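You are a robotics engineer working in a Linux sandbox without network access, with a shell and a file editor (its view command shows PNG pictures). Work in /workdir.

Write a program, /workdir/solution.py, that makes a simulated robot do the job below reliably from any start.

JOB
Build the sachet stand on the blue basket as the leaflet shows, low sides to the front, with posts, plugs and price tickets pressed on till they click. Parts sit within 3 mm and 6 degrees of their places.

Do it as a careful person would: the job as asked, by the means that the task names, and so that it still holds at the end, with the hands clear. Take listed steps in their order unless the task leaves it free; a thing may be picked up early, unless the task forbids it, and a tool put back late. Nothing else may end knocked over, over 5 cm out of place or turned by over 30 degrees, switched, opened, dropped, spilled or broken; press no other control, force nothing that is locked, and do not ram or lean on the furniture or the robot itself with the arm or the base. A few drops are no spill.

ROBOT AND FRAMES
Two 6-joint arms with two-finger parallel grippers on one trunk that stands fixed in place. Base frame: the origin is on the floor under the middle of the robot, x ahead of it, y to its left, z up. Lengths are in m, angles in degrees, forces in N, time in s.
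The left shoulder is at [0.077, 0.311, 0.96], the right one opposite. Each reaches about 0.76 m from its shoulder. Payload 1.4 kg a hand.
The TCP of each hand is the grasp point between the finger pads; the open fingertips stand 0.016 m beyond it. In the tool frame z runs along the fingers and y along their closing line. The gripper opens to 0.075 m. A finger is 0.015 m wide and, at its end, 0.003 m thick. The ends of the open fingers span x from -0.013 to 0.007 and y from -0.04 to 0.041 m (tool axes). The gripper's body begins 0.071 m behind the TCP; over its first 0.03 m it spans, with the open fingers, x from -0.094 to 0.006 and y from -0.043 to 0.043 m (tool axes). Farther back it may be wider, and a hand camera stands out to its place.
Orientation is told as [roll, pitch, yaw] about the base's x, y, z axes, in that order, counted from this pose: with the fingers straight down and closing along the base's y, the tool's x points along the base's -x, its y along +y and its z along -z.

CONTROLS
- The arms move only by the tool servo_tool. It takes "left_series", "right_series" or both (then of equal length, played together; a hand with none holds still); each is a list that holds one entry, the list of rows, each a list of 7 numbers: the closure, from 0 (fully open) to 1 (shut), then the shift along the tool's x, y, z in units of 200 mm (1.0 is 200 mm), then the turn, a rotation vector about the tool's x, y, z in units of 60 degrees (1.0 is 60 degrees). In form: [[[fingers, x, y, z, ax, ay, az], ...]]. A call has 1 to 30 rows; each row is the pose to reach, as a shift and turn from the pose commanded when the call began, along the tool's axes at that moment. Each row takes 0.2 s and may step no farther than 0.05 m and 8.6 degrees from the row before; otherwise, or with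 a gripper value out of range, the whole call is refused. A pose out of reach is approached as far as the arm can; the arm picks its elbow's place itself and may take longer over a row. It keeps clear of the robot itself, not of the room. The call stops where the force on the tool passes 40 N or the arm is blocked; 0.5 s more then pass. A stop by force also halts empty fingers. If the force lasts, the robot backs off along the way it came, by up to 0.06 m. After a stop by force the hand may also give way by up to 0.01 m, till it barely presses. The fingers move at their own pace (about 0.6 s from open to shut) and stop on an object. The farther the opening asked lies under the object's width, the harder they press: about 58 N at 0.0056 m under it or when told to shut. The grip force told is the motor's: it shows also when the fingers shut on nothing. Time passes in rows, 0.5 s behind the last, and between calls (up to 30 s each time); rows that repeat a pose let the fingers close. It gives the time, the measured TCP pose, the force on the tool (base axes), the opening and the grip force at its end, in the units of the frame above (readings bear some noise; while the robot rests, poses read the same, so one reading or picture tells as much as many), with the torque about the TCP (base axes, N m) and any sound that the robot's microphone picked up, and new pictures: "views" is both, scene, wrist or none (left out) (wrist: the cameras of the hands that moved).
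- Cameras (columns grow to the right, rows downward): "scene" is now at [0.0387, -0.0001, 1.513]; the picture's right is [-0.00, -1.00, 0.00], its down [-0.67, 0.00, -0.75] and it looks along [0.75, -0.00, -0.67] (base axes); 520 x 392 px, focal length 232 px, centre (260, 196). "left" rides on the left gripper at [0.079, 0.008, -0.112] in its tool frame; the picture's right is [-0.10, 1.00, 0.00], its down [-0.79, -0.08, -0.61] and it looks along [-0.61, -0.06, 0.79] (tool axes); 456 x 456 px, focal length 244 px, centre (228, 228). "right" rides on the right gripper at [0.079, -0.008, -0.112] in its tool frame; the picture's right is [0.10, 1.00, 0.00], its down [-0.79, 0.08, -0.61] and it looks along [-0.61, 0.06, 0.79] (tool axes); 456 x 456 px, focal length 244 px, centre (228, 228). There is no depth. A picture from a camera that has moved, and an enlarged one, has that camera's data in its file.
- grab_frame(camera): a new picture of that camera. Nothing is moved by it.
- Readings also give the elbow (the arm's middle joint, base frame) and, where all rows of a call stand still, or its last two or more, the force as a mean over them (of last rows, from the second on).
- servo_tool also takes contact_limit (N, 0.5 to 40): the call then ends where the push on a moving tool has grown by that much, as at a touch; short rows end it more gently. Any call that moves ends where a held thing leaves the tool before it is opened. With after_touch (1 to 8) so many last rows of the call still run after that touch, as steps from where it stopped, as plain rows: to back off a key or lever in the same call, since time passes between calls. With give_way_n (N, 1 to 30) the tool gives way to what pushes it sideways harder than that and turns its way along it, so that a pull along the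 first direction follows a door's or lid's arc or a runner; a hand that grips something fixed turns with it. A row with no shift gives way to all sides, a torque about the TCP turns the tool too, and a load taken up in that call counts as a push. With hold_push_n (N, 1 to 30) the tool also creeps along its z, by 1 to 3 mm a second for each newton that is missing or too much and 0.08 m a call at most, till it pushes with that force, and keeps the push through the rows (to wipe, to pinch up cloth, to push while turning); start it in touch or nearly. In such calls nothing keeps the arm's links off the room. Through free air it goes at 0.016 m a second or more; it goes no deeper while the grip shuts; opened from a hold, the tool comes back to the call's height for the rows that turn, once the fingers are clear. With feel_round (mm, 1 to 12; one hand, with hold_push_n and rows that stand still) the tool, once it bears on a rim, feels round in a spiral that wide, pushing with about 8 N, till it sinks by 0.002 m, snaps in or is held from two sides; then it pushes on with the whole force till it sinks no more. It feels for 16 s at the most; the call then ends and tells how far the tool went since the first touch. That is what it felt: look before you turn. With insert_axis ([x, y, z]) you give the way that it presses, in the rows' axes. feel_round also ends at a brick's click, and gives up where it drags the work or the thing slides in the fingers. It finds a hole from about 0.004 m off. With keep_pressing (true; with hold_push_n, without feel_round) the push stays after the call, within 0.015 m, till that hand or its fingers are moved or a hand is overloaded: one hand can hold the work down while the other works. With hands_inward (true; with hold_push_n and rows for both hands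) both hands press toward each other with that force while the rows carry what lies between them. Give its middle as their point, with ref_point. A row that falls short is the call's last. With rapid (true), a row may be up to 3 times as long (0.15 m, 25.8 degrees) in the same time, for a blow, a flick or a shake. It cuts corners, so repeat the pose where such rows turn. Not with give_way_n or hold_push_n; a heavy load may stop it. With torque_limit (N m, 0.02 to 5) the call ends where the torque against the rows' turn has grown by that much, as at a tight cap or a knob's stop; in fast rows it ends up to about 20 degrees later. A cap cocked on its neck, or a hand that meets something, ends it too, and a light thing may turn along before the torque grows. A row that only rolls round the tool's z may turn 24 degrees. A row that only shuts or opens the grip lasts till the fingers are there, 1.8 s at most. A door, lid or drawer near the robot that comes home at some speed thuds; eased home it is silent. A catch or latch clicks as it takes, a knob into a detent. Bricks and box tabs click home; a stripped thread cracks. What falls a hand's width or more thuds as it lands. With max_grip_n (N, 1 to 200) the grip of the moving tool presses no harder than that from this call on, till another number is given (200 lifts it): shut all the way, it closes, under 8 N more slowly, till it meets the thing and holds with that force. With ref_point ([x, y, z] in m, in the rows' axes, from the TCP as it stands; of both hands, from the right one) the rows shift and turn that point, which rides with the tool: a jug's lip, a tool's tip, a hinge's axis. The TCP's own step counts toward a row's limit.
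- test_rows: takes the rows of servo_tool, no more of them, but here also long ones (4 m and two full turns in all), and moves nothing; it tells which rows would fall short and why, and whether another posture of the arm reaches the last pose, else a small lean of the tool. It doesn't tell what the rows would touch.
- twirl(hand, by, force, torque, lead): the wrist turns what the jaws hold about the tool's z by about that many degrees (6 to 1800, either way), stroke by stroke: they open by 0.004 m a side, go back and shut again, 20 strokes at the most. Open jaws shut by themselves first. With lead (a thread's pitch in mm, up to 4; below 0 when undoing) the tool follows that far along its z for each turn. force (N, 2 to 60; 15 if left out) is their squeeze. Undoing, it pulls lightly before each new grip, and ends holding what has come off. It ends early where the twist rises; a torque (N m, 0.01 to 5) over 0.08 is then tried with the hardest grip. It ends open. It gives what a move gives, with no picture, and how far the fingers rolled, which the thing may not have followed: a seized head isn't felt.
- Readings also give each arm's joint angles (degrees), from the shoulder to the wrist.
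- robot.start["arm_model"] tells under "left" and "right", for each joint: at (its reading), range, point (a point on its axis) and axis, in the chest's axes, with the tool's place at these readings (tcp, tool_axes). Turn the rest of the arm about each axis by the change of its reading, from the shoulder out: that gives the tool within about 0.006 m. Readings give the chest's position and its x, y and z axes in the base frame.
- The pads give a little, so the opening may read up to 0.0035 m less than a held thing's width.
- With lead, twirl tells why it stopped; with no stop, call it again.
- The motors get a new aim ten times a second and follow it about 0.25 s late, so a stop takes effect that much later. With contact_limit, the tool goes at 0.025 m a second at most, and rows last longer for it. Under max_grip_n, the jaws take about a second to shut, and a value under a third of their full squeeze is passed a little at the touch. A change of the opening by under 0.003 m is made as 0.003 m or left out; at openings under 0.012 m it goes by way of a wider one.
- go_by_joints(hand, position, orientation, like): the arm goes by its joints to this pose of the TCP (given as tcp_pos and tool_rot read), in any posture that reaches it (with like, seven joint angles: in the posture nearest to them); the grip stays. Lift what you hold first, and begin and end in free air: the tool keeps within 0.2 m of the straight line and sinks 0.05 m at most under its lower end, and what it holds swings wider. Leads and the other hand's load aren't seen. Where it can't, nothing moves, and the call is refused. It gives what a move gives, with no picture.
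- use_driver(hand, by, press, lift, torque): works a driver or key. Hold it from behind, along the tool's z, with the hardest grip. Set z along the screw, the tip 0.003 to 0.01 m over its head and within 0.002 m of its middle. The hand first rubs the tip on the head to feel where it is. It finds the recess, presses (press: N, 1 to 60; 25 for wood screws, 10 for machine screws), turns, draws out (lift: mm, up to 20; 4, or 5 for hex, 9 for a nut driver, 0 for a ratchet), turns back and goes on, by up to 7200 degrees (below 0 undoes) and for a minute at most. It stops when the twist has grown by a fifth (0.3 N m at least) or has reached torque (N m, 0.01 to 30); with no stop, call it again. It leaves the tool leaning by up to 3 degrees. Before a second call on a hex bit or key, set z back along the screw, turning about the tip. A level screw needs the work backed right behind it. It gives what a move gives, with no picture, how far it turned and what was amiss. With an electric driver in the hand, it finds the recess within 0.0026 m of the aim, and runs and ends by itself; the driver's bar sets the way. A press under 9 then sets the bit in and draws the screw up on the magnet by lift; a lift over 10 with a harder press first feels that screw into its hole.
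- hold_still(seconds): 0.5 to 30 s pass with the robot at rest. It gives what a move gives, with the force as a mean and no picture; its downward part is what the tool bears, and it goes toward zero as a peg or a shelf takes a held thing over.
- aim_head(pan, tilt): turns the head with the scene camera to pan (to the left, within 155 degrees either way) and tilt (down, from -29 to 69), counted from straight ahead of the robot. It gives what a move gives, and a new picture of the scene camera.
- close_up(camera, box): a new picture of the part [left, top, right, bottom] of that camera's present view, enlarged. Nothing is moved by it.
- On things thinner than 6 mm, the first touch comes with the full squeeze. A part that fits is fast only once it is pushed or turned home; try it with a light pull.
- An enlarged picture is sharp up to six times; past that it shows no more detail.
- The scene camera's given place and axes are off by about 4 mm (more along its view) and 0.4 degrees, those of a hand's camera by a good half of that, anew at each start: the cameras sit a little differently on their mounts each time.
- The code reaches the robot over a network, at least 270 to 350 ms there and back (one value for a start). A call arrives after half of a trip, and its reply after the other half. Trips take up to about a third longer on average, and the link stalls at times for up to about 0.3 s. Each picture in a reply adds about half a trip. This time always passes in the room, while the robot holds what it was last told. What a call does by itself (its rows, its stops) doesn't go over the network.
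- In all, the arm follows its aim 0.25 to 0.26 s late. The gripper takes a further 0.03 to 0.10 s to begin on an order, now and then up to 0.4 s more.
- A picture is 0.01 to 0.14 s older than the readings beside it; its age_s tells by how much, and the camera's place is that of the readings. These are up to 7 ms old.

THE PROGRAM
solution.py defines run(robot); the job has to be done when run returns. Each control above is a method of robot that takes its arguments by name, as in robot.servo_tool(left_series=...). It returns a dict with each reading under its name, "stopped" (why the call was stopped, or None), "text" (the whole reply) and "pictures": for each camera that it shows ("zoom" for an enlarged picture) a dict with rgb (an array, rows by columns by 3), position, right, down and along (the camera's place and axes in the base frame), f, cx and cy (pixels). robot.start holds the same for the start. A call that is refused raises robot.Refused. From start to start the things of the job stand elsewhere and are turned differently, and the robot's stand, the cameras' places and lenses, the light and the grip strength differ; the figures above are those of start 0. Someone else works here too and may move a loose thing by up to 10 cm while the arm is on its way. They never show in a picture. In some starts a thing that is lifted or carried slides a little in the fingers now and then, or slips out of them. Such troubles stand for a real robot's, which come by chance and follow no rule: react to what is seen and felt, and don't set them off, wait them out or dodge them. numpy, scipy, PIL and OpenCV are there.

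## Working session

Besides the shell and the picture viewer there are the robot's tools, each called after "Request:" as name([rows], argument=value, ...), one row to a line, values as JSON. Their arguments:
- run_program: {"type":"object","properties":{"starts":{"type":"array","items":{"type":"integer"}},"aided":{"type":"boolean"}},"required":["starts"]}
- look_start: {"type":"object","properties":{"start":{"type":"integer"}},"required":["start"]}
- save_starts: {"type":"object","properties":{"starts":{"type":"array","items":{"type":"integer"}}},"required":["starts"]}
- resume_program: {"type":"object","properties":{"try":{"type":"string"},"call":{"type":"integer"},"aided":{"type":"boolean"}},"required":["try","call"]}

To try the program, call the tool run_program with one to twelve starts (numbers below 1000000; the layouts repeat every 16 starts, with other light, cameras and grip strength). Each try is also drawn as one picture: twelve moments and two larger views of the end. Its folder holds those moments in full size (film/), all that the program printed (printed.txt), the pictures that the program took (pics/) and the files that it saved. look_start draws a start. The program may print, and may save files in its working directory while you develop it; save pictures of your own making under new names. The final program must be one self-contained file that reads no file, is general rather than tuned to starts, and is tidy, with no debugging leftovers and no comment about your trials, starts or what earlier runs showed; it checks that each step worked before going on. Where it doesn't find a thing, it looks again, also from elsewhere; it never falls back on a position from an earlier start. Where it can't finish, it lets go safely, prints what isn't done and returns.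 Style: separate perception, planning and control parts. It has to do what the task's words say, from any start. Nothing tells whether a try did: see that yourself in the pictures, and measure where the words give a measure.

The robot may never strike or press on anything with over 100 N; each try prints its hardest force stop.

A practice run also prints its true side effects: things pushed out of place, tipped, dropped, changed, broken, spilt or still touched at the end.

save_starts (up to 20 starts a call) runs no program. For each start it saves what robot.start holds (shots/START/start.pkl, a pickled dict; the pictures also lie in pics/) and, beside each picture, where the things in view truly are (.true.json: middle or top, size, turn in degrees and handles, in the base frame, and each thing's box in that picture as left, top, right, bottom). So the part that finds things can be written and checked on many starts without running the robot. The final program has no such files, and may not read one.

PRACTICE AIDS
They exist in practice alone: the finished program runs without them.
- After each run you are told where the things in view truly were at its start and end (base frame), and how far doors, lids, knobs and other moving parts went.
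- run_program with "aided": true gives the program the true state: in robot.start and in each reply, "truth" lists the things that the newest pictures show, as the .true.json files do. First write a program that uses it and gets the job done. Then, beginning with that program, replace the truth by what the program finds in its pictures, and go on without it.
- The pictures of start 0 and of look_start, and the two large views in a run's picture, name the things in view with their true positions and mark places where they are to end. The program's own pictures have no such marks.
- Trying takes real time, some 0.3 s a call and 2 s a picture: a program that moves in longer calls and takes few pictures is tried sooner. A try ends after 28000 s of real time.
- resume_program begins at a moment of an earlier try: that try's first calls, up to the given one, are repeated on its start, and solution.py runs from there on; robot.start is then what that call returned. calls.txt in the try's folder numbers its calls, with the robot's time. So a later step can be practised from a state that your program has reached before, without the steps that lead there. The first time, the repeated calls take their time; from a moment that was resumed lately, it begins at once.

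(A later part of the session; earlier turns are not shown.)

Request:
run_program(starts=[0,1,2,4,10,12,14,5])

```text
start 0: the program ran to its end; ended at 2080 s after 855 calls; force stops 0; side effects: none; picture: runs/014_start0/film.png
truly, at the start (base frame, m): blue basket middle [0.635, -0.045, 0.762], turned -97.0 degrees; red basket middle [0.733, 0.218, 0.762], turned -117.0 degrees; basket divider middle [0.526, -0.256, 0.774], turned -94.0 degrees; green basket middle [0.692, -0.35, 0.762], turned -92.0 degrees; basket divider middle [0.523, -0.296, 0.774], turned -94.0 degrees; header sign middle [0.769, -0.043, 0.781], turned -90.0 degrees; blue price ticket middle [0.491, -0.106, 0.769], turned -96.0 degrees; blue post middle [0.488, 0.304, 0.788], turned -87.0 degrees; blue post middle [0.49, 0.264, 0.788], turned -87.0 degrees; blue post middle [0.492, 0.224, 0.788], turned -87.0 degrees; blue post middle [0.494, 0.184, 0.788], turned -87.0 degrees; red price ticket middle [0.503, 0.01, 0.769], turned -96.0 degrees; red post middle [0.532, 0.306, 0.788], turned -87.0 degrees; red post middle [0.534, 0.266, 0.788], turned -87.0 degrees; red post middle [0.536, 0.226, 0.788], turned -87.0 degrees; red post middle [0.538, 0.186, 0.788], turned -87.0 degrees
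truly, at the end (base frame, m): blue basket middle [0.633, -0.046, 0.762], turned -96.0 degrees; basket divider middle [0.529, -0.215, 0.774], turned -94.0 degrees; red basket middle [0.632, -0.046, 0.862], turned -96.0 degrees; basket divider middle [0.633, -0.046, 0.87], turned -96.0 degrees; green basket middle [0.632, -0.046, 0.962], turned -96.0 degrees; basket divider middle [0.633, -0.046, 0.77], turned -96.0 degrees; header sign middle [0.769, -0.043, 0.781], turned -90.0 degrees; blue price ticket middle [0.578, 0.005, 0.773], turned -96.0 degrees; blue post middle [0.583, 0.055, 0.812], turned -117.0 degrees; blue post middle [0.563, -0.134, 0.812], turned -116.0 degrees; blue post middle [0.682, -0.147, 0.812], turned -126.0 degrees; red price ticket middle [0.578, 0.005, 0.873], turned -96.0 degrees; red post middle [0.583, 0.054, 0.912], turned -116.0 degrees; red post middle [0.563, -0.134, 0.912], turned -116.0 degrees; red post middle [0.682, -0.147, 0.912], turned -116.0 degrees; green price ticket middle [0.605, -0.006, 0.949], turned -109.0 degrees

start 1: the program ran to its end; ended at 1938 s after 806 calls; force stops 0; side effects: stand sign is still touched; picture: runs/014_start1/film.png
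truly, at the start (base frame, m): blue basket middle [0.613, -0.067, 0.762], turned -75.0 degrees; basket divider middle [0.481, -0.231, 0.774], turned -92.0 degrees; red basket middle [0.699, 0.212, 0.762], turned -79.0 degrees; basket divider middle [0.479, -0.271, 0.774], turned -92.0 degrees; green basket middle [0.691, -0.333, 0.762], turned -93.0 degrees; basket divider middle [0.478, -0.311, 0.774], turned -92.0 degrees; header sign middle [0.75, -0.063, 0.781], turned -89.0 degrees; blue price ticket middle [0.465, -0.008, 0.769], turned -87.0 degrees; blue post middle [0.5, 0.31, 0.788], turned -118.0 degrees; blue post middle [0.481, 0.274, 0.788], turned -118.0 degrees; blue post middle [0.463, 0.239, 0.788], turned -118.0 degrees; blue post middle [0.444, 0.204, 0.788], turned -118.0 degrees; red price ticket middle [0.458, 0.108, 0.769], turned -87.0 degrees; red post middle [0.539, 0.289, 0.788], turned -118.0 degrees; red post middle [0.52, 0.254, 0.788], turned -118.0 degrees; red post middle [0.502, 0.218, 0.788], turned -118.0 degrees
truly, at the end (base frame, m): blue basket middle [0.615, -0.068, 0.762], turned -74.0 degrees; basket divider middle [0.614, -0.069, 0.97], turned -73.0 degrees; red basket middle [0.615, -0.069, 0.862], turned -73.0 degrees; basket divider middle [0.615, -0.069, 0.87], turned -73.0 degrees; green basket middle [0.615, -0.069, 0.962], turned -73.0 degrees; basket divider middle [0.615, -0.068, 0.77], turned -74.0 degrees; header sign middle [0.697, -0.039, 1.064], turned -65.0 degrees; blue price ticket middle [0.545, -0.042, 0.773], turned -74.0 degrees; blue post middle [0.53, 0.006, 0.812], turned -152.0 degrees; blue post middle [0.584, -0.177, 0.812], turned -153.0 degrees; blue post middle [0.699, -0.142, 0.812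], turned -152.0 degrees; red price ticket middle [0.544, -0.043, 0.873], turned -73.0 degrees; red post middle [0.53, 0.005, 0.912], turned -153.0 degrees; red post middle [0.645, 0.039, 0.912], turned -132.0 degrees; red post middle [0.584, -0.177, 0.912], turned -152.0 degrees; red post middle [0.699, -0.143, 0.912], turned -152.0 degrees

start 2: the program ran to its end; ended at 563 s after 218 calls; force stops 0; side effects: stand blue post is still touched; picture: runs/014_start2/film.png
truly, at the start (base frame, m): blue basket middle [0.641, -0.047, 0.762], turned -89.0 degrees; red basket middle [0.798, 0.2, 0.762], turned -74.0 degrees; basket divider middle [0.465, -0.264, 0.774], turned -92.0 degrees; green basket middle [0.689, -0.314, 0.762], turned -73.0 degrees; basket divider middle [0.463, -0.304, 0.774], turned -92.0 degrees; header sign middle [0.775, -0.05, 0.781], turned -99.0 degrees; blue price ticket middle [0.485, -0.081, 0.769], turned -82.0 degrees; blue post middle [0.438, 0.239, 0.788], turned -68.0 degrees; blue post middle [0.453, 0.202, 0.788], turned -68.0 degrees; blue post middle [0.468, 0.165, 0.788], turned -68.0 degrees; blue post middle [0.483, 0.128, 0.788], turned -68.0 degrees; red price ticket middle [0.469, 0.034, 0.769], turned -82.0 degrees; red post middle [0.478, 0.256, 0.788], turned -68.0 degrees; red post middle [0.493, 0.219, 0.788], turned -68.0 degrees; red post middle [0.509, 0.182, 0.788], turned -68.0 degrees; red post middle [0.524, 0.145, 0.788], turned -68.0 degrees
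truly, at the end (base frame, m): blue basket middle [0.642, -0.047, 0.762], turned -88.0 degrees; basket divider middle [0.466, -0.224, 0.774], turned -92.0 degrees; red basket middle [0.798, 0.2, 0.762], turned -74.0 degrees; basket divider middle [0.465, -0.264, 0.774], turned -92.0 degrees; green basket middle [0.689, -0.314, 0.762], turned -73.0 degrees; basket divider middle [0.642, -0.047, 0.77], turned -88.0 degrees; header sign middle [0.775, -0.05, 0.781], turned -99.0 degrees; blue price ticket middle [0.581, -0.004, 0.773], turned -88.0 degrees; blue post middle [0.438, 0.239, 0.788], turned -68.0 degrees; blue post middle [0.453, 0.202, 0.788], turned -68.0 degrees; blue post middle [0.468, 0.165, 0.788], turned -68.0 degrees; blue post middle [0.701, -0.141, 0.836], turned -94.0 degrees; red price ticket middle [0.47, 0.034, 0.769], turned -82.0 degrees; red post middle [0.478, 0.256, 0.788], turned -68.0 degrees; red post middle [0.493, 0.219, 0.788], turned -68.0 degrees; red post middle [0.509, 0.182, 0.788], turned -68.0 degrees

start 4: the program ran to its end; ended at 2819 s after 1245 calls; force stops 0; side effects: none; picture: runs/014_start4/film.png
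truly, at the start (base frame, m): blue basket middle [0.602, -0.068, 0.762], turned -90.0 degrees; basket divider middle [0.498, -0.239, 0.774], turned -77.0 degrees; red basket middle [0.762, 0.247, 0.762], turned -105.0 degrees; basket divider middle [0.507, -0.278, 0.774], turned -77.0 degrees; green basket middle [0.684, -0.358, 0.762], turned -99.0 degrees; basket divider middle [0.517, -0.317, 0.774], turned -77.0 degrees; header sign middle [0.784, -0.083, 0.781], turned -107.0 degrees; blue price ticket middle [0.495, -0.142, 0.769], turned -89.0 degrees; blue post middle [0.469, 0.209, 0.788], turned -93.0 degrees; blue post middle [0.467, 0.169, 0.788], turned -93.0 degrees; blue post middle [0.465, 0.129, 0.788], turned -93.0 degrees; blue post middle [0.463, 0.089, 0.788], turned -93.0 degrees; red price ticket middle [0.493, -0.026, 0.769], turned -89.0 degrees; red post middle [0.513, 0.206, 0.788], turned -93.0 degrees; red post middle [0.511, 0.166, 0.788], turned -93.0 degrees; red post middle [0.509, 0.126, 0.788], turned -93.0 degrees
truly, at the end (base frame, m): blue basket middle [0.602, -0.069, 0.762], turned -91.0 degrees; basket divider middle [0.602, -0.07, 0.97], turned -91.0 degrees; red basket middle [0.602, -0.069, 0.862], turned -91.0 degrees; basket divider middle [0.602, -0.069, 0.87], turned -91.0 degrees; green basket middle [0.601, -0.07, 0.962], turned -91.0 degrees; basket divider middle [0.603, -0.069, 0.77], turned -91.0 degrees; header sign middle [0.661, -0.071, 1.004], turned -91.0 degrees; blue price ticket middle [0.543, -0.023, 0.773], turned -91.0 degrees; blue post middle [0.544, 0.027, 0.812], turned -111.0 degrees; blue post middle [0.664, 0.025, 0.812], turned -113.0 degrees; blue post middle [0.54, -0.163, 0.812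], turned -132.0 degrees; blue post middle [0.66, -0.165, 0.812], turned -133.0 degrees; red price ticket middle [0.543, -0.023, 0.873], turned -91.0 degrees; red post middle [0.544, 0.027, 0.912], turned -108.0 degrees; red post middle [0.664, 0.024, 0.912], turned -121.0 degrees; red post middle [0.54, -0.163, 0.912], turned -133.0 degrees

start 10: the program ran to its end; ended at 2498 s after 975 calls; force stops 0; side effects: none; picture: runs/014_start10/film.png
truly, at the start (base frame, m): blue basket middle [0.62, -0.071, 0.762], turned -89.0 degrees; basket divider middle [0.467, -0.243, 0.774], turned -92.0 degrees; red basket middle [0.682, 0.211, 0.762], turned -106.0 degrees; basket divider middle [0.465, -0.283, 0.774], turned -92.0 degrees; green basket middle [0.646, -0.35, 0.762], turned -93.0 degrees; basket divider middle [0.464, -0.323, 0.774], turned -92.0 degrees; header sign middle [0.789, -0.093, 0.781], turned -61.0 degrees; blue price ticket middle [0.46, -0.087, 0.769], turned -93.0 degrees; blue post middle [0.491, 0.224, 0.788], turned -99.0 degrees; blue post middle [0.484, 0.185, 0.788], turned -99.0 degrees; blue post middle [0.478, 0.145, 0.788], turned -99.0 degrees; blue post middle [0.472, 0.106, 0.788], turned -99.0 degrees; red price ticket middle [0.467, 0.029, 0.769], turned -93.0 degrees; red post middle [0.534, 0.217, 0.788], turned -99.0 degrees; red post middle [0.528, 0.178, 0.788], turned -99.0 degrees; red post middle [0.522, 0.138, 0.788], turned -99.0 degrees
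truly, at the end (base frame, m): blue basket middle [0.624, -0.179, 0.762], turned -80.0 degrees; basket divider middle [0.623, -0.177, 0.97], turned -80.0 degrees; red basket middle [0.624, -0.178, 0.862], turned -80.0 degrees; basket divider middle [0.625, -0.178, 0.87], turned -80.0 degrees; green basket middle [0.624, -0.178, 0.962], turned -80.0 degrees; basket divider middle [0.624, -0.179, 0.77], turned -80.0 degrees; header sign middle [0.789, -0.093, 0.781], turned -61.0 degrees; blue price ticket middle [0.557, -0.145, 0.773], turned -80.0 degrees; blue post middle [0.549, -0.096, 0.812], turned -115.0 degrees; blue post middle [0.667, -0.075, 0.812], turned -118.0 degrees; blue post middle [0.582, -0.283, 0.812], turned -129.0 degrees; blue post middle [0.7, -0.262, 0.812], turned -120.0 degrees; red price ticket middle [0.557, -0.144, 0.873], turned -80.0 degrees; red post middle [0.549, -0.095, 0.912], turned -110.0 degrees; red post middle [0.667, -0.074, 0.912], turned -119.0 degrees; red post middle [0.582, -0.282, 0.912], turned -121.0 degrees

start 12: the program ran to its end; ended at 1946 s after 816 calls; force stops 0; side effects: none; picture: runs/014_start12/film.png
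truly, at the start (base frame, m): blue basket middle [0.601, -0.056, 0.762], turned -93.0 degrees; basket divider middle [0.527, -0.209, 0.774], turned -93.0 degrees; red basket middle [0.72, 0.207, 0.762], turned -81.0 degrees; green basket middle [0.677, -0.363, 0.762], turned -93.0 degrees; basket divider middle [0.523, -0.289, 0.774], turned -93.0 degrees; header sign middle [0.782, -0.077, 0.781], turned -82.0 degrees; blue price ticket middle [0.449, -0.092, 0.769], turned -92.0 degrees; blue post middle [0.451, 0.221, 0.788], turned -77.0 degrees; blue post middle [0.46, 0.182, 0.788], turned -77.0 degrees; blue post middle [0.47, 0.143, 0.788], turned -77.0 degrees; blue post middle [0.479, 0.104, 0.788], turned -77.0 degrees; red price ticket middle [0.453, 0.023, 0.769], turned -92.0 degrees; red post middle [0.494, 0.231, 0.788], turned -77.0 degrees; red post middle [0.503, 0.192, 0.788], turned -77.0 degrees; red post middle [0.512, 0.153, 0.788], turned -77.0 degrees; red post middle [0.522, 0.114, 0.788], turned -77.0 degrees
truly, at the end (base frame, m): blue basket middle [0.603, -0.054, 0.762], turned -93.0 degrees; basket divider middle [0.604, -0.054, 0.97], turned -93.0 degrees; red basket middle [0.604, -0.054, 0.862], turned -93.0 degrees; basket divider middle [0.603, -0.054, 0.87], turned -93.0 degrees; green basket middle [0.604, -0.054, 0.962], turned -93.0 degrees; basket divider middle [0.603, -0.054, 0.77], turned -93.0 degrees; header sign middle [0.782, -0.077, 0.781], turned -82.0 degrees; blue price ticket middle [0.545, -0.006, 0.773], turned -93.0 degrees; blue post middle [0.548, 0.044, 0.812], turned -103.0 degrees; blue post middle [0.538, -0.146, 0.812], turned -103.0 degrees; blue post middle [0.658, -0.152, 0.812], turned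 -105.0 degrees; red price ticket middle [0.546, -0.006, 0.873], turned -93.0 degrees; red post middle [0.549, 0.044, 0.912], turned -93.0 degrees; red post middle [0.539, -0.146, 0.912], turned -104.0 degrees; red post middle [0.659, -0.152, 0.912], turned -93.0 degrees; green price ticket middle [0.546, -0.006, 0.974], turned -93.0 degrees

start 14: the program ran to its end; ended at 618 s after 240 calls; force stops 2, the hardest at 40 N; side effects: stand blue post is still touched; picture: runs/014_start14/film.png
truly, at the start (base frame, m): blue basket middle [0.617, -0.063, 0.762], turned -78.0 degrees; basket divider middle [0.491, -0.244, 0.774], turned -95.0 degrees; red basket middle [0.698, 0.215, 0.762], turned -101.0 degrees; basket divider middle [0.488, -0.284, 0.774], turned -95.0 degrees; green basket middle [0.672, -0.355, 0.762], turned -96.0 degrees; basket divider middle [0.484, -0.324, 0.774], turned -95.0 degrees; header sign middle [0.771, -0.046, 0.781], turned -88.0 degrees; blue price ticket middle [0.467, -0.076, 0.769], turned -94.0 degrees; blue post middle [0.487, 0.252, 0.788], turned -111.0 degrees; blue post middle [0.473, 0.215, 0.788], turned -111.0 degrees; blue post middle [0.459, 0.178, 0.788], turned -111.0 degrees; blue post middle [0.445, 0.14, 0.788], turned -111.0 degrees; red price ticket middle [0.475, 0.04, 0.769], turned -94.0 degrees; red post middle [0.528, 0.237, 0.788], turned -111.0 degrees; red post middle [0.514, 0.199, 0.788], turned -111.0 degrees; red post middle [0.5, 0.162, 0.788], turned -111.0 degrees
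truly, at the end (base frame, m): blue basket middle [0.653, -0.282, 0.803], turned 170.0 degrees; basket divider middle [0.491, -0.244, 0.774], turned -95.0 degrees; red basket middle [0.698, 0.215, 0.762], turned -101.0 degrees; basket divider middle [0.488, -0.284, 0.774], turned -95.0 degrees; green basket middle [0.823, -0.321, 0.762], turned -99.0 degrees; basket divider middle [0.655, -0.28, 0.81], turned 170.0 degrees; header sign middle [0.771, -0.046, 0.781], turned -88.0 degrees; blue price ticket middle [0.705, -0.23, 0.787], turned 170.0 degrees; blue post middle [0.487, 0.253, 0.788], turned -111.0 degrees; blue post middle [0.473, 0.215, 0.788], turned -111.0 degrees; blue post middle [0.459, 0.178, 0.788], turned -111.0 degrees; blue post middle [0.569, -0.313, 0.887], turned -163.0 degrees; red price ticket middle [0.475, 0.04, 0.769], turned -94.0 degrees; red post middle [0.528, 0.237, 0.788], turned -111.0 degrees; red post middle [0.514, 0.199, 0.788], turned -111.0 degrees; red post middle [0.5, 0.162, 0.788], turned -111.0 degrees

start 5: the program ran to its end; ended at 3008 s after 1307 calls; force stops 0; side effects: none; picture: runs/014_start5/film.png
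truly, at the start (base frame, m): blue basket middle [0.607, -0.054, 0.762], turned -83.0 degrees; basket divider middle [0.507, -0.229, 0.774], turned -95.0 degrees; red basket middle [0.704, 0.257, 0.762], turned -76.0 degrees; basket divider middle [0.503, -0.269, 0.774], turned -95.0 degrees; green basket middle [0.671, -0.335, 0.762], turned -79.0 degrees; basket divider middle [0.499, -0.309, 0.774], turned -95.0 degrees; header sign middle [0.745, -0.036, 0.781], turned -83.0 degrees; blue price ticket middle [0.459, -0.139, 0.769], turned -93.0 degrees; blue post middle [0.447, 0.284, 0.788], turned -97.0 degrees; blue post middle [0.442, 0.244, 0.788], turned -97.0 degrees; blue post middle [0.437, 0.205, 0.788], turned -97.0 degrees; blue post middle [0.433, 0.165, 0.788], turned -97.0 degrees; red price ticket middle [0.466, -0.023, 0.769], turned -93.0 degrees; red post middle [0.49, 0.279, 0.788], turned -97.0 degrees; red post middle [0.476, 0.16, 0.788], turned -97.0 degrees; green price ticket middle [0.463, -0.081, 0.769], turned -93.0 degrees
truly, at the end (base frame, m): blue basket middle [0.615, -0.057, 0.762], turned -85.0 degrees; basket divider middle [0.616, -0.057, 0.97], turned -85.0 degrees; red basket middle [0.615, -0.057, 0.862], turned -85.0 degrees; basket divider middle [0.616, -0.057, 0.87], turned -85.0 degrees; green basket middle [0.615, -0.057, 0.962], turned -85.0 degrees; basket divider middle [0.615, -0.057, 0.77], turned -85.0 degrees; header sign middle [0.675, -0.053, 1.004], turned -85.0 degrees; blue price ticket middle [0.552, -0.017, 0.773], turned -85.0 degrees; blue post middle [0.548, 0.033, 0.812], turned -126.0 degrees; blue post middle [0.563, -0.156, 0.812], turned -136.0 degrees; blue post middle [0.683, -0.146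, 0.812], turned -132.0 degrees; red price ticket middle [0.552, -0.017, 0.873], turned -86.0 degrees; red post middle [0.548, 0.033, 0.912], turned -126.0 degrees; red post middle [0.667, 0.043, 0.912], turned -126.0 degrees; red post middle [0.564, -0.157, 0.912], turned -136.0 degrees; red post middle [0.683, -0.146, 0.912], turned -136.0 degrees
```

```bash
cd /workdir; for s in 0 1 2 4 5 10 12 14; do echo "--- $s"; grep -E "again|!!|Trouble:|Error|^calls|^=== step" runs/014_start$s/printed.txt | grep -v "heard: snap" | awk '/^=== step/{l=$0;next}{if(l){print substr(l,1,45);l=""}; print substr($0,1,220)}'; done
```

```text
--- 0
=== step 14 green ticket call 686 time 1598.1
the green ticket did not click; looking again
=== step 14 green ticket call 771 time 1808.6
the green ticket is not where it was; looking again
=== step 14 green ticket call 791 time 1873.8
the green ticket is not where it was; looking again
=== step 14 green ticket call 811 time 1936.2
the green ticket is not where it was; looking again
=== step 14 green ticket call 831 time 1998.5
the green ticket is not where it was; looking again
=== step 14 green ticket call 851 time 2063.2
<run_path>.Trouble: the green ticket is not where it was
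calls 855 pics 294 real 2534 s cpu 302                                                                                                                                                                                      
--- 1
=== step 16 yellow header call 714 time 1659.
the yellow header is not where it was; looking again
=== step 16 yellow header call 759 time 1783.
the yellow header is not where it was; looking again
=== step 16 yellow header call 770 time 1811.
the yellow header is not where it was; looking again
=== step 16 yellow header call 781 time 1849.
the yellow header is not where it was; looking again
=== step 16 yellow header call 792 time 1883.
the yellow header is not where it was; looking again
=== step 16 yellow header call 803 time 1918.
<run_path>.Trouble: the yellow header is not where it was
<run_path>.Trouble: the yellow header is not where it was
calls 806 pics 277 real 2442 s cpu 248                                                                                                                                                                                      
--- 2
=== step 2 blue post call 117 time 301.6 cpu 
the blue post is not where it was; looking again
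=== step 2 blue post call 147 time 363.5 cpu 
the blue post is not where it was; looking again
=== step 2 blue post call 163 time 410.8 cpu 
the blue post is not where it was; looking again
=== step 2 blue post call 179 time 452.7 cpu 
the blue post is not where it was; looking again
=== step 2 blue post call 195 time 495.1 cpu 
the blue post is not where it was; looking again
=== step 2 blue post call 211 time 537.0 cpu 
<run_path>.Trouble: the blue post is not where it was
<run_path>.Trouble: the blue post is not where it was
calls 218 pics 102 real 736 s cpu 118                                                                                                                                                                                       
--- 4
=== step 7 red ticket call 320 time 746.6 cpu
   !! call 387 stopped in row 5 (right hand): the arm was blocked (hand on something outside); the commanded pose is now the measured one []
the red ticket did not click; looking again
=== step 12 red post call 612 time 1379.5 cpu
the red post does not find its way in; looking again
=== step 18 white plug call 1149 time 2610.9 
calls 1245 pics 353 real 3747 s cpu 320                                                                                                                                                                                     
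--- 5
=== step 13 green basket call 664 time 1460.8
the green basket is not where it was; looking again
=== step 16 yellow header call 815 time 1846.
the yellow header does not find its way in; looking again
=== step 16 yellow header call 930 time 2140.
the yellow header does not find its way in; looking again
=== step 16 yellow header call 1011 time 2317
the yellow header does not find its way in; looking again
=== step 16 yellow header call 1091 time 2495
the yellow header does not find its way in; looking again
=== step 18 white plug call 1247 time 2868.9 
calls 1307 pics 393 real 4335 s cpu 388                                                                                                                                                                                     
--- 10
=== step 14 green ticket call 625 time 1401.5
the green ticket went down beside its place; looking again
=== step 14 green ticket call 724 time 1627.6
the green ticket went down beside its place; looking again
=== step 16 yellow header call 904 time 2040.
no hand can take the yellow header; looking again
=== step 16 yellow header call 931 time 2162.
there is no free way for the right hand; looking again
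=== step 16 yellow header call 956 time 2287.
there is no free way for the right hand; looking again
=== step 16 yellow header call 962 time 2347.
there is no free way for the right hand; looking again
=== step 16 yellow header call 968 time 2405.
there is no free way for the right hand; looking again
=== step 16 yellow header call 974 time 2463.
<run_path>.Trouble: there is no free way for the right hand
calls 975 pics 323 real 3616 s cpu 648                                                                                                                                                                                      
--- 12
=== step 0 blue ticket call 19 time 90.2 cpu 
the blue ticket went down beside its place; looking again
=== step 16 yellow header call 746 time 1749.
no hand can take the yellow header; looking again
=== step 16 yellow header call 760 time 1788.
no hand can take the yellow header; looking again
=== step 16 yellow header call 774 time 1827.
no hand can take the yellow header; looking again
=== step 16 yellow header call 788 time 1865.
no hand can take the yellow header; looking again
=== step 16 yellow header call 802 time 1905.
no hand can take the yellow header; looking again
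=== step 16 yellow header call 816 time 1946.
<run_path>.Trouble: no hand can take the yellow header
calls 816 pics 325 real 2535 s cpu 391                                                                                                                                                                                      
--- 14
=== step 2 blue post call 97 time 267.0 cpu 6
the blue post is not where it was; looking again
=== step 2 blue post call 128 time 334.2 cpu 
the blue post is not where it was; looking again
=== step 2 blue post call 143 time 376.2 cpu 
the blue post is not where it was; looking again
=== step 2 blue post call 177 time 455.8 cpu 
the blue post is not where it was; looking again
=== step 2 blue post call 216 time 552.0 cpu 
   !! call 218 stopped in row 12 (right hand): the force on the tool passed its limit at 40 N (the readings are from after the stop); the commanded pose is now the measured one []
stopped in row 12 (right hand): the force on the tool passed its limit at 40 N (the readings are from after the stop); the commanded pose is now the measured one; looking again
=== step 2 blue post call 237 time 606.1 cpu 
   !! call 239 stopped in row 11 (right hand): the force on the tool passed its limit at 40 N (the readings are from after the stop); the commanded pose is now the measured one []
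calls 240 pics 111 real 867 s cpu 130                                                                                                                                                                                       
```

```bash
cd /workdir && cat show.sh; awk '/=== step 2 /{n++} n>=1&&n<=3' runs/014_start14/printed.txt | cut -c1-260 | head -70
```

```text
#!/bin/bash
# show.sh run from to : printed.txt between steps, compact
awk -v a="$2" -v b="$3" '/^=== step/{s=$3} s!=""&&s>=a&&s<=b' runs/$1/printed.txt | sed -E 's/ +/ /g; s/\[ /[/g; s/ \]/]/g; s/ p[0-9]+ [0-9.]+s//; s/\| [a-z ]{5,6} +(0\.[6-9]|1\.0)[0-9]\/[0-9]+ 0\.[0-9] ?//g; s/\| [a-z ]{5,6} +0.00\/0 0.0 ?//g; s/-0\.([] ])/0\1/g; s/\.([] ])/\1/g; s/,//g' | cut -c1-220
=== step 2 blue post call 97 time 267.0 cpu 64
   hold right blue post tilt 56 hd 0 [-3.  0. 57.] q [ 48.  51.  90. -12.   1.  -1.]
   fit031 c100 p33 0.6s 0.92/348 | right [ 0.4 -1.5  0.7][0.4 0.1 0. ] | red ba 0.98/91 0.3 | post r 0.90/257 0.6
   settle 2 [ 0.3  0.9 -0.1] [ 0.1 -0.1 -0.1]
   fit032 c104 p34 0.4s 0.87/344 | right [-0.7  1.6  0.7][-0.1 -0.1 -0.1] | red ba 0.98/66 0.2 | post r 0.84/227 0.4 | ticket 0.88/51 0.8
   settle 0 [-0.7  0.3  1.3] [ 0.   0.3 -0.2]
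   width 0.0169
   fit033 c106 p35 0.4s 0.86/344 | right [-0.3  0.  -0.1][ 0.  -0.1 -0. ] | red ba 0.98/66 0.1 | post r 0.86/190 0.1 | ticket 0.88/51 0.3 | grip [ 0.1 -0.2  0.3][ 0.3 -0.3 -0.3] 0.59/37
   fit034 c112 p38 1.8s 0.87/1166 | right [0.4 1.2 0.9][0.2 0.1 0. ] | blue b 0.00/0 0.0 | red ba 0.99/112 0.1 | post r 0.88/930 1.1 | ticket 1.00/13 1.0 | grip [-0.3  0.3  0.9][-0.2  1.3  0.1] 0.65/111
   fit035 c115 p39 0.5s 0.81/337 | right [-1.9  0.8 -0.4][-0.2 -0.2  0.1] | blue b 0.88/96 0.5 | red ba 0.00/0 0.0 | green  0.93/15 0.4 | header 0.88/169 0.4 | grip [-1.3  0.1  0.1][-0.  -0.9  0. ] 0.47/57
     seen c115 [ 2.  -2.2 44.7] [-1.  -0.1 -0.1] F 
   fit036 c119 p42 0.8s 0.76/1312 | right [-0.1 -3.6  1. ][-0.1 -0.   0.1] | blue b 0.80/592 0.6 | red ba 1.00/6 0.2 | green  0.75/76 0.3 | header 0.85/450 0.4 | divide 1.00/13 0.1 | grip [ 0.1  0.  -1.1][ 0.1 -0.  -0.1] 0.36/175
   fit037 c119 p42 1.5s 0.75/1313 | right [-0.1 -3.6  1. ][-0.1 -0.   0.1] | blue b 0.80/592 0.6 | red ba 1.00/6 0.3 | green  0.75/76 0.4 | header 0.85/450 0.4 | divide 1.00/13 0.1 | grip [ 0.6 -0.  -2.1][ 0.1 -0.9 -0.1] 0.32/176
the blue post is not where it was; looking again
   fit038 c125 p45 0.3s 0.90/277 | blue b 0.90/277 1.3
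   fit039 c126 p46 0.2s 0.93/198 | red ba 0.93/198 0.9
   fit040 c127 p47 0.2s 0.93/203 | green  0.93/203 0.5
   fit041 c127 p47 0.1s 0.79/218 | header 0.79/218 1.7
   fit042 c128 p48 0.5s 0.98/411 | post r 0.98/411 0.7
   fit043 c128 p48 0.2s 0.94/196 | ticket 0.94/196 1.6
   fit044 c128 p48 0.2s 0.90/339 | divide 0.90/339 0.6
   fit045 c128 p48 0.1s 0.87/105 | plug r 0.87/105 1.0
   fit046 c128 p48 2.2s 0.92/3949 | scene camera [-0.  0.  0.][-0.  0. -0.] | blue b 0.88/692 0.1 | red ba 0.96/390 0.1 | green  0.93/299 0.0 | header 0.80/431 0.1 | post r 0.98/945 0.2 | ticket 0.95/512 0.1 | divide 0.90/575 0.1 | plug r 0.86/105 0.1
   survey: missing []
=== step 2 blue post call 128 time 334.2 cpu 76
   fit047 c131 p49 0.5s 0.82/403 | right [ 0.2 -2.3  0.1][0.1 0.2 0.1] | blue b 0.85/124 1.3 | red ba 1.00/6 0.1 | green  1.00/26 0.4 | header 0.86/192 0.5 | grip [-0.1  0.1  0.3][-0.  -0.4  0. ] 0.47/55
     seen c131 [-3.2 -3.3 38.9] [ 0.4 -0.  -0.2] F 
   fit048 c135 p52 0.8s 0.77/1341 | right [-0.6 -1.6  0.7][-0.2 -0.2  0. ] | blue b 0.82/609 1.3 | red ba 1.00/8 0.2 | green  0.75/69 0.4 | header 0.82/473 0.8 | divide 0.90/10 0.1 | grip [ 0.3 -0.  -1.1][ 0.1  0.1 -0.1] 0.42/172
   fit049 c135 p52 1.5s 0.76/1344 | right [-0.6 -1.6  0.7][-0.2 -0.2  0. ] | blue b 0.81/609 1.3 | red ba 1.00/8 0.2 | green  0.75/69 0.5 | header 0.83/474 0.8 | divide 0.90/10 0.1 | grip [ 0.7 -0.1 -1.9][ 0.1 -0.7 -0. ] 0.40/174
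the blue post is not where it was; looking again
   fit050 c140 p55 0.3s 0.90/277 | blue b 0.90/277 1.6
   fit051 c141 p56 0.2s 0.94/198 | red ba 0.94/198 1.4
   fit052 c142 p57 0.2s 0.94/203 | green  0.94/203 0.9
   fit053 c142 p57 0.1s 0.79/218 | header 0.79/218 1.5
   fit054 c143 p58 0.5s 0.97/412 | post r 0.97/412 0.8
   fit055 c143 p58 0.2s 0.94/196 | ticket 0.94/196 1.5
   fit056 c143 p58 0.2s 0.89/339 | divide 0.89/339 0.3
   fit057 c143 p58 0.1s 0.85/105 | plug r 0.85/105 0.9
   fit058 c143 p58 2.5s 0.92/3948 | scene camera [0. 0. 0.][-0. -0.  0.] | blue b 0.89/691 0.1 | red ba 0.96/390 0.0 | green  0.95/299 0.1 | header 0.79/431 0.0 | post r 0.98/945 0.1 | ticket 0.95/512 0.1 | divide 0.90/575 0.1 | plug r 0.85/105 0.0
   survey: missing []
=== step 2 blue post call 143 time 376.2 cpu 84
   fit059 c146 p59 0.5s 0.82/354 | right [-0.3 -0.8  0.3][ 0. -0.  0.] | blue b 0.85/106 0.7 | red ba 1.00/2 0.1 | green  0.95/21 0.3 | header 0.89/170 0.4 | grip [0.1 0.  0.4][ 0.   0.4 -0. ] 0.45/55
     seen c146 [ 0.1 -2.4 42. ] [ 0.2  0.1 -0.2] F 
   fit060 c150 p62 0.8s 0.80/1329 | right [-0.4 -0.9  0.3][-0.2 -0.1  0. ] | blue b 0.86/591 0.8 | red ba 1.00/8 0.3 | green  0.75/69 0.3 | header 0.85/472 0.6 | divide 1.00/7 0.2 | grip [-0.2 -0.  -1.2][ 0.1  1.4 -0.2] 0.49/182
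     seen c150 [-3.1  1.9 23.3] [1.4 0.1 0.3] F 
   settle 4 [-0.6  0.  -1.8] [ 0.1  0.  -0.1]
     settle c154 [-0.6  0.1 14.7] [0.  0.1 0. ] F [1.4, 1.4, -1.8]
     shift c155 [ 0.1 -0.1 11.1] [-0.6  0.1  0.1] F [-0.1, -0.2, 1.5]
     shift c156 [ 0.9 -0.5  8.4] [-1.1  0.1  0.1] F [-0.7, -1.0, 1.9]
     shift c157 [ 0.5 -0.6  0.4] [-0.9  0.1 -0. ] F [-3.8, -0.6, 3.1]
   fit061 c158 p63 0.3s 0.65/372 | right [-0.6  0.8 -0.3][-0.1  0.  -0.1] | blue b 0.60/161 1.1 | red ba 1.00/4 0.4 | green  0.90/21 0.2 | header 0.79/145 0.4 | grip [-0. -0.  0.][ 0. -0. -0.] 0.20/41
     seen c158 [ 1.7 -0.2  1.1] [-0.9  0.1  0.2] F 
     bear 4 c159 [ 1.8  0.1 -0.3] [-1.1  0.1  0.3] F [2.9, 1.1, 6.1]
     bear 7 c160 [ 1.2 -0.3 -1.6] [-1.1  0.2  0.2] F [-0.9, 0.2, 9.3]
     bear 10 c161 [-0.5 -0.6 -3.1] [-0.8  0.2  0.2] F [0.3, 0.0, 11.0]
   !! call 162  ['heard: snap']
     bear 13 c162 [-1.7 -0.6 -5.3] [-0.5  0.3  0.1] F [-1.7, -1.2, 13.8]
     bear 0 c163 [ 2.6 -0.2  0.5] [-1.3  0.2  0.3] F [-0.2, 0.4, 0.2]
     fingers c165 [ 2.8 -0.4  0.7] [-1.3  0.1  0.2] F [0.3, 0.6, -0.7]
     shift c166 [0. 0. 0.] [-0. -0. -0.] F [-0.9, -0.6, -2.2]
   fit062 c169 p66 1.4s 0.76/1339 | right [ 1.5 -0.1  0.5][0.1 0.1 0.1] | blue b 0.71/730 1.2 | red ba 1.00/1 0.2 | green  0.70/76 0.7 | header 0.84/503 0.6 | divide 0.97/29 0.2 | blue p 0.43/190 0.4
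the blue post is not where it was; looking again
   fit063 c174 p69 0.4s 0.92/309 | blue b 0.92/309 1.0
   fit064 c175 p70 0.2s 0.92/198 | red ba 0.92/198 1.4
   fit065 c176 p71 0.2s 0.94/203 | green  0.94/203 0.7
   fit066 c176 p71 0.1s 0.78/205 | header 0.78/205 1.8
   fit067 c177 p72 0.5s 0.98/411 | post r 0.98/411 0.7
   fit068 c177 p72 0.2s 0.95/196 | ticket 0.95/196 1.5
   fit069 c177 p72 0.2s 0.89/339 | divide 0.89/339 0.3
   fit070 c177 p72 0.1s 0.85/105 | plug r 0.85/105 0.4
```

```bash
cd /workdir && awk '/=== step 2 /{n++} n>=1&&n<=1' runs/014_start2/printed.txt | cut -c1-260 | head -70
```

```text
=== step 2 blue post call 117 time 301.6 cpu 66
   hold right blue post tilt 52 hd 0 [-3.  0. 57.] q [ 46.  50.  86. -10.   3.   1.]
   fit036 c120 p38 0.8s 0.90/563 | right [ 3.1 -3.1 -0.7][ 0.5  0.4 -0.1] | blue b 0.94/53 0.1 | red ba 0.95/86 0.8 | header 0.41/17 0.2 | post r 0.90/407 0.7
   settle 1 [-0.6 -1.1  1.5] [ 0.   0.5 -0.2]
   fit037 c123 p39 0.6s 0.86/542 | right [-0.7 -0.7 -0.1][ 0.1 -0.1 -0.1] | blue b 0.92/52 0.2 | red ba 0.93/70 0.9 | header 0.75/4 0.0 | post r 0.84/352 0.2 | ticket 0.89/64 0.8
   settle 1 [0.4 0.4 0.6] [ 0.1 -0.1 -0.1]
   width 0.017
   fit038 c126 p40 0.5s 0.88/526 | right [-0.   0.4  0. ][-0.1 -0.  -0.1] | blue b 0.91/47 0.3 | red ba 0.93/72 0.9 | header 1.00/2 0.2 | post r 0.89/287 0.2 | ticket 0.92/72 0.7 | grip [-0.1 -0.  -0.4][ 0.1 -0.3 -0.2] 0.59/46
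   fit039 c132 p43 1.8s 0.88/1654 | right [1.1 0.1 0.6][-0.2  0.   0. ] | blue b 0.98/51 0.2 | red ba 0.89/143 0.7 | header 0.67/6 0.4 | post r 0.90/1287 0.7 | ticket 1.00/7 1.3 | grip [-0.1  0.2  0.5][-0.   0.7 -0. ] 0.68/160
   fit040 c134 p44 0.5s 0.82/416 | right [-4.7  3.5 -1.5][-0.2 -0.5  0.2] | blue b 0.85/133 1.0 | red ba 0.96/26 0.5 | green  1.00/37 0.6 | header 0.86/164 1.1 | grip [-0.5  0.1  0.9][-0.1 -1.1  0.1] 0.48/56
   fit041 c138 p47 0.9s 0.77/1367 | right [ 0.3  1.2 -0.2][0.  0.2 0.1] | blue b 0.78/538 0.9 | red ba 0.86/21 0.8 | green  0.93/149 0.4 | header 0.86/478 0.9 | grip [0.4 0.  0.4][ 0.1  0.3 -0.2] 0.35/181
   fit042 c138 p47 1.5s 0.77/1370 | right [ 0.3  1.2 -0.2][0.  0.2 0.1] | blue b 0.79/539 0.9 | red ba 0.86/21 0.7 | green  0.93/149 0.4 | header 0.86/480 0.9 | grip [0.  0.1 0.5][ 0.2  1.3 -0.2] 0.38/181
the blue post is not where it was; looking again
   fit043 c143 p50 0.3s 0.92/335 | blue b 0.92/335 1.1
   fit044 c144 p51 0.2s 0.99/205 | red ba 0.99/205 2.3
   fit045 c145 p52 0.2s 0.90/260 | green  0.90/260 0.5
   fit046 c145 p52 0.1s 0.75/219 | header 0.75/219 2.0
   fit047 c146 p53 0.4s 0.96/433 | post r 0.96/433 0.6
   fit048 c146 p53 0.1s 0.94/226 | ticket 0.94/226 0.3
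   fit049 c147 p54 0.2s 0.92/381 | divide 0.92/381 0.9
   fit050 c147 p54 0.1s 0.94/117 | plug r 0.94/117 1.2
   fit051 c147 p54 0.2s 0.76/219 | header 0.76/219 2.5
   fit052 c147 p54 2.3s 0.92/4277 | scene camera [-0.  -0.  -0.1][-0.  0. -0.] | blue b 0.93/900 0.1 | red ba 0.98/317 0.1 | green  0.90/487 0.1 | header 0.74/450 0.1 | post r 0.96/657 0.2 | ticket 0.94/505 0.1 | divide 0.92/775 0.1 | plug r 0.96/186 0.1
   survey: missing []
```

View /workdir/runs/014_start14/fit036.jpg

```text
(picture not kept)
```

```bash
cd /workdir && ./show.sh 014_start0 14 14 | head -75
```

```text
=== step 14 green ticket call 686 time 1598.1 cpu 173
 hold left green ticket tilt 52 hd 0 [-7 0 34] q [-47 48 95 -10 -31 -31]
 fit130 c693 0.79/693 | left [4 -0.7 1.4][0.2 0.2 0.3] | blue b 0.69/337 1.0 | divide 0.81/85 1.0
 settle 1 [-0.1 -0.3 0.4] [0 0.1 0.1]
 fit131 c696 0.75/535 | left [0.6 -0.7 -0.3][0.1 0 0.1] | blue b 0.56/196 0.4 | divide 0.79/76 1.1
 settle 4 [-0.9 -0.1 -1.1] [-0.1 0.3 0.2]
 width 0.037
 fit132 c702 0.79/505 | left [0.9 1.3 0.9][-0.1 0.1 -0.1] | grip [-0.7 0 -0.8][0.1 0.1 0] 0.62/52
 fit133 c708 0.78/1529 | left [0.1 -1 0.3][0.2 0 0.2] | blue b 0.72/822 1.3 | header 1.00/23 1.3 | divide 0.80/205 2.3 | grip [1.7 0.5 -3.6][0 0.5 0] 0.77/251
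 fit134 c710 0.82/353 | left [-2.7 -2.4 -4.3][0.4 -0.3 0] | blue b 0.82/310 1.1 | grip [-0.3 -0.2 1.1][0.2 -1 -0.1] 0.79/43
 fit135 c714 0.80/1074 | left [0.3 0.1 -0.2][-0.5 0 -0.4] | grip [0.2 0.3 -0.9][-0.2 0.9 0.1] 0.85/222
 seen c714 [-0.1 0.9 19.8] [1.3 -0.6 -0.2] F 
 settle 3 [-0.2 -0.1 0.5] [0 -0.3 -0.1]
 settle c717 [0 -0.2 18.1] [-0.3 0 0.1] F [-0.9 -0.1 -0.7]
 shift c718 [1.4 -0.5 15.6] [-0.6 0.2 0.1] F [5.5 -3.5 2.9]
 shift c719 [2.9 -0.7 15.6] [-1.1 0.5 0.2] F [4.0 -2.9 2.2]
 shift c720 [3.4 -1.1 14.5] [-1.3 0.6 0.2] F [3.7 -3.4 1.7]
 fit136 c725 0.78/1032 | left [-0.1 1 0][-0.2 0.1 0] | grip [0.8 0.4 -1.4][-0.3 1.8 -0.2] 0.83/179
 seen c725 [-1.5 1.3 21.4] [1.7 0 0.5] F 
 settle 2 [0.1 -0.5 0.1] [-0.2 0.1 -0.2]
 settle c727 [-0.9 -0.5 17.6] [0.1 0 0.3] F [7.8 -5.3 0.8]
 shift c728 [0.2 -0.8 13.9] [-0.3 0.1 0.3] F [5.7 -4.7 1.7]
 shift c729 [0.4 -0.4 11.1] [-0.3 0.1 0.3] F [5.1 -3.5 1.0]
 shift c730 [1.2 -1.2 8.1] [-0.6 0.2 0.2] F [5.5 -3.7 2.1]
 shift c731 [1.7 -0.9 1] [-0.7 0.2 0.2] F [4.7 -3.5 1.6]
 fit137 c732 0.77/494 | left [1 0 0.8][0 0 0] | grip [0 0 0][0 0 0] 0.59/46
 seen c732 [1.4 -0.8 -0.4] [-0.6 0.2 0.4] F 
 bear 4 c733 [-2.2 -0.9 -7.6] [0.4 -0.2 0.1] F [-0.9 1.6 0.6]
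 bear 7 c734 [-2.8 -1.9 -9] [0.6 -0.1 0] F [-1.8 1.6 3.5]
 bear 10 c735 [-3.6 -2.8 -10.6] [1 0.1 0.2] F [-0.6 1.4 6.9]
 bear 13 c736 [-4.6 -2.6 -12.8] [1.4 0 0] F [-0.2 0.0 11.3]
 bear 15 c737 [-5 -3.2 -13.8] [1.4 0 -0.1] F [-1.4 1.7 10.9]
 bear 17 c738 [-5.2 -3.4 -14.6] [1.4 0 -0.1] F [2.4 -1.6 16.6]
 bear 19 c739 [-5.6 -3.1 -15.9] [1.5 -0.1 -0.2] F [0.8 -0.4 16.9]
 bear 21 c740 [-7.3 -3.1 -18.3] [1.9 -0.3 -0.3] F [3.3 -0.1 18.3]
 bear 23 c741 [-7.5 -3.3 -19.6] [2.3 -0.3 -0.4] F [-2.6 2.2 18.1]
 bear 0 c742 [1.2 -1.7 -1] [-0.6 0.5 0.6] F [-2.2 2.7 -1.5]
 fingers c744 [1.6 -1.8 0.1] [-0.6 0.6 0.5] F [-2.5 2.7 -2.1]
 shift c745 [0 0 0] [0 0 0] F [-3.3 2.2 -0.8]
 fit138 c748 0.71/1076 | left [-1.3 1 -0.8][0 0 0] | blue b 0.71/1076 1.3 | green 0.50/192 7.5
 seen c748 [0.5 -1.1 7.4] [2.9 -0.1 0.3] F 
 settle 1 [0.3 -0.7 -0.3] [0.1 0.2 0.3]
 settle c749 [0.5 -1.1 7.4] [2.9 -0.1 0.3] F [5.7 -3.1 1.8]
 fingers c750 [0.5 -1.1 7.4] [2.9 -0.1 0.3] F [2.8 -1.5 -0.2]
 bear 4 c752 [0.5 -1.1 7.4] [2.9 -0.1 0.3] F [-0.4 -0.3 1.6]
 bear 0 c753 [0.5 -1.1 7.4] [2.9 -0.1 0.3] F [-2.6 2.5 -2.3]
 shift c754 [0.5 -1.1 7.4] [2.9 -0.1 0.3] F [-4.9 4.0 -1.4]
 shift c755 [0.5 -1.1 7.4] [2.9 -0.1 0.3] F [-4.4 3.8 -1.0]
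the green ticket did not click; looking again
 fit139 c760 0.85/495 
 fit140 c760 0.00/0 
 fit141 c761 1.00/133 
 fit142 c761 0.92/169 | ticket 0.92/169 1.8
 fit143 c762 0.88/313 
 fit144 c762 0.85/109 
 fit145 c762 0.12/256 | header 0.12/256 8.8
 fit146 c762 0.11/256 | header 0.11/256 6.8
 fit147 c762 0.02/234 | header 0.02/234 0.2
 fit148 c762 0.11/256 | header 0.11/256 8.1
 fit149 c762 0.00/0 
 fit150 c762 0.89/2023 | scene camera [0 -0.1 -0.1][0 0 0] | blue b 0.86/858 1.1 
 fit151 c765 0.00/0 
 fit152 c766 0.04/221 | header 0.04/221 4.4
 fit153 c766 0.02/225 | header 0.02/225 3.1
 fit154 c766 0.05/226 | header 0.05/226 1.9
 fit155 c766 0.11/257 | header 0.11/257 8.2
 fit156 c766 0.00/0 
 fit157 c766 0.88/1659 | scene camera [0 -0.1 -0.1][0 0 0] 
 fit158 c769 0.00/0 
 fit159 c770 0.19/252 | header 0.19/252 18.5
 fit160 c770 0.06/229 | header 0.06/229 2.6
 fit161 c770 0.12/257 | header 0.12/257 9.1
 fit162 c770 0.11/256 | header 0.11/256 11.6
 fit163 c770 0.00/0 
 fit164 c770 0.90/1547 | scene camera [0 -0.1 0][0 0 0] | blue b 0.87/972 1.1 | post r 1.00/84 1.2 | ticket 0.95/204 1.2 | divide 0.92/287 1.2 
```

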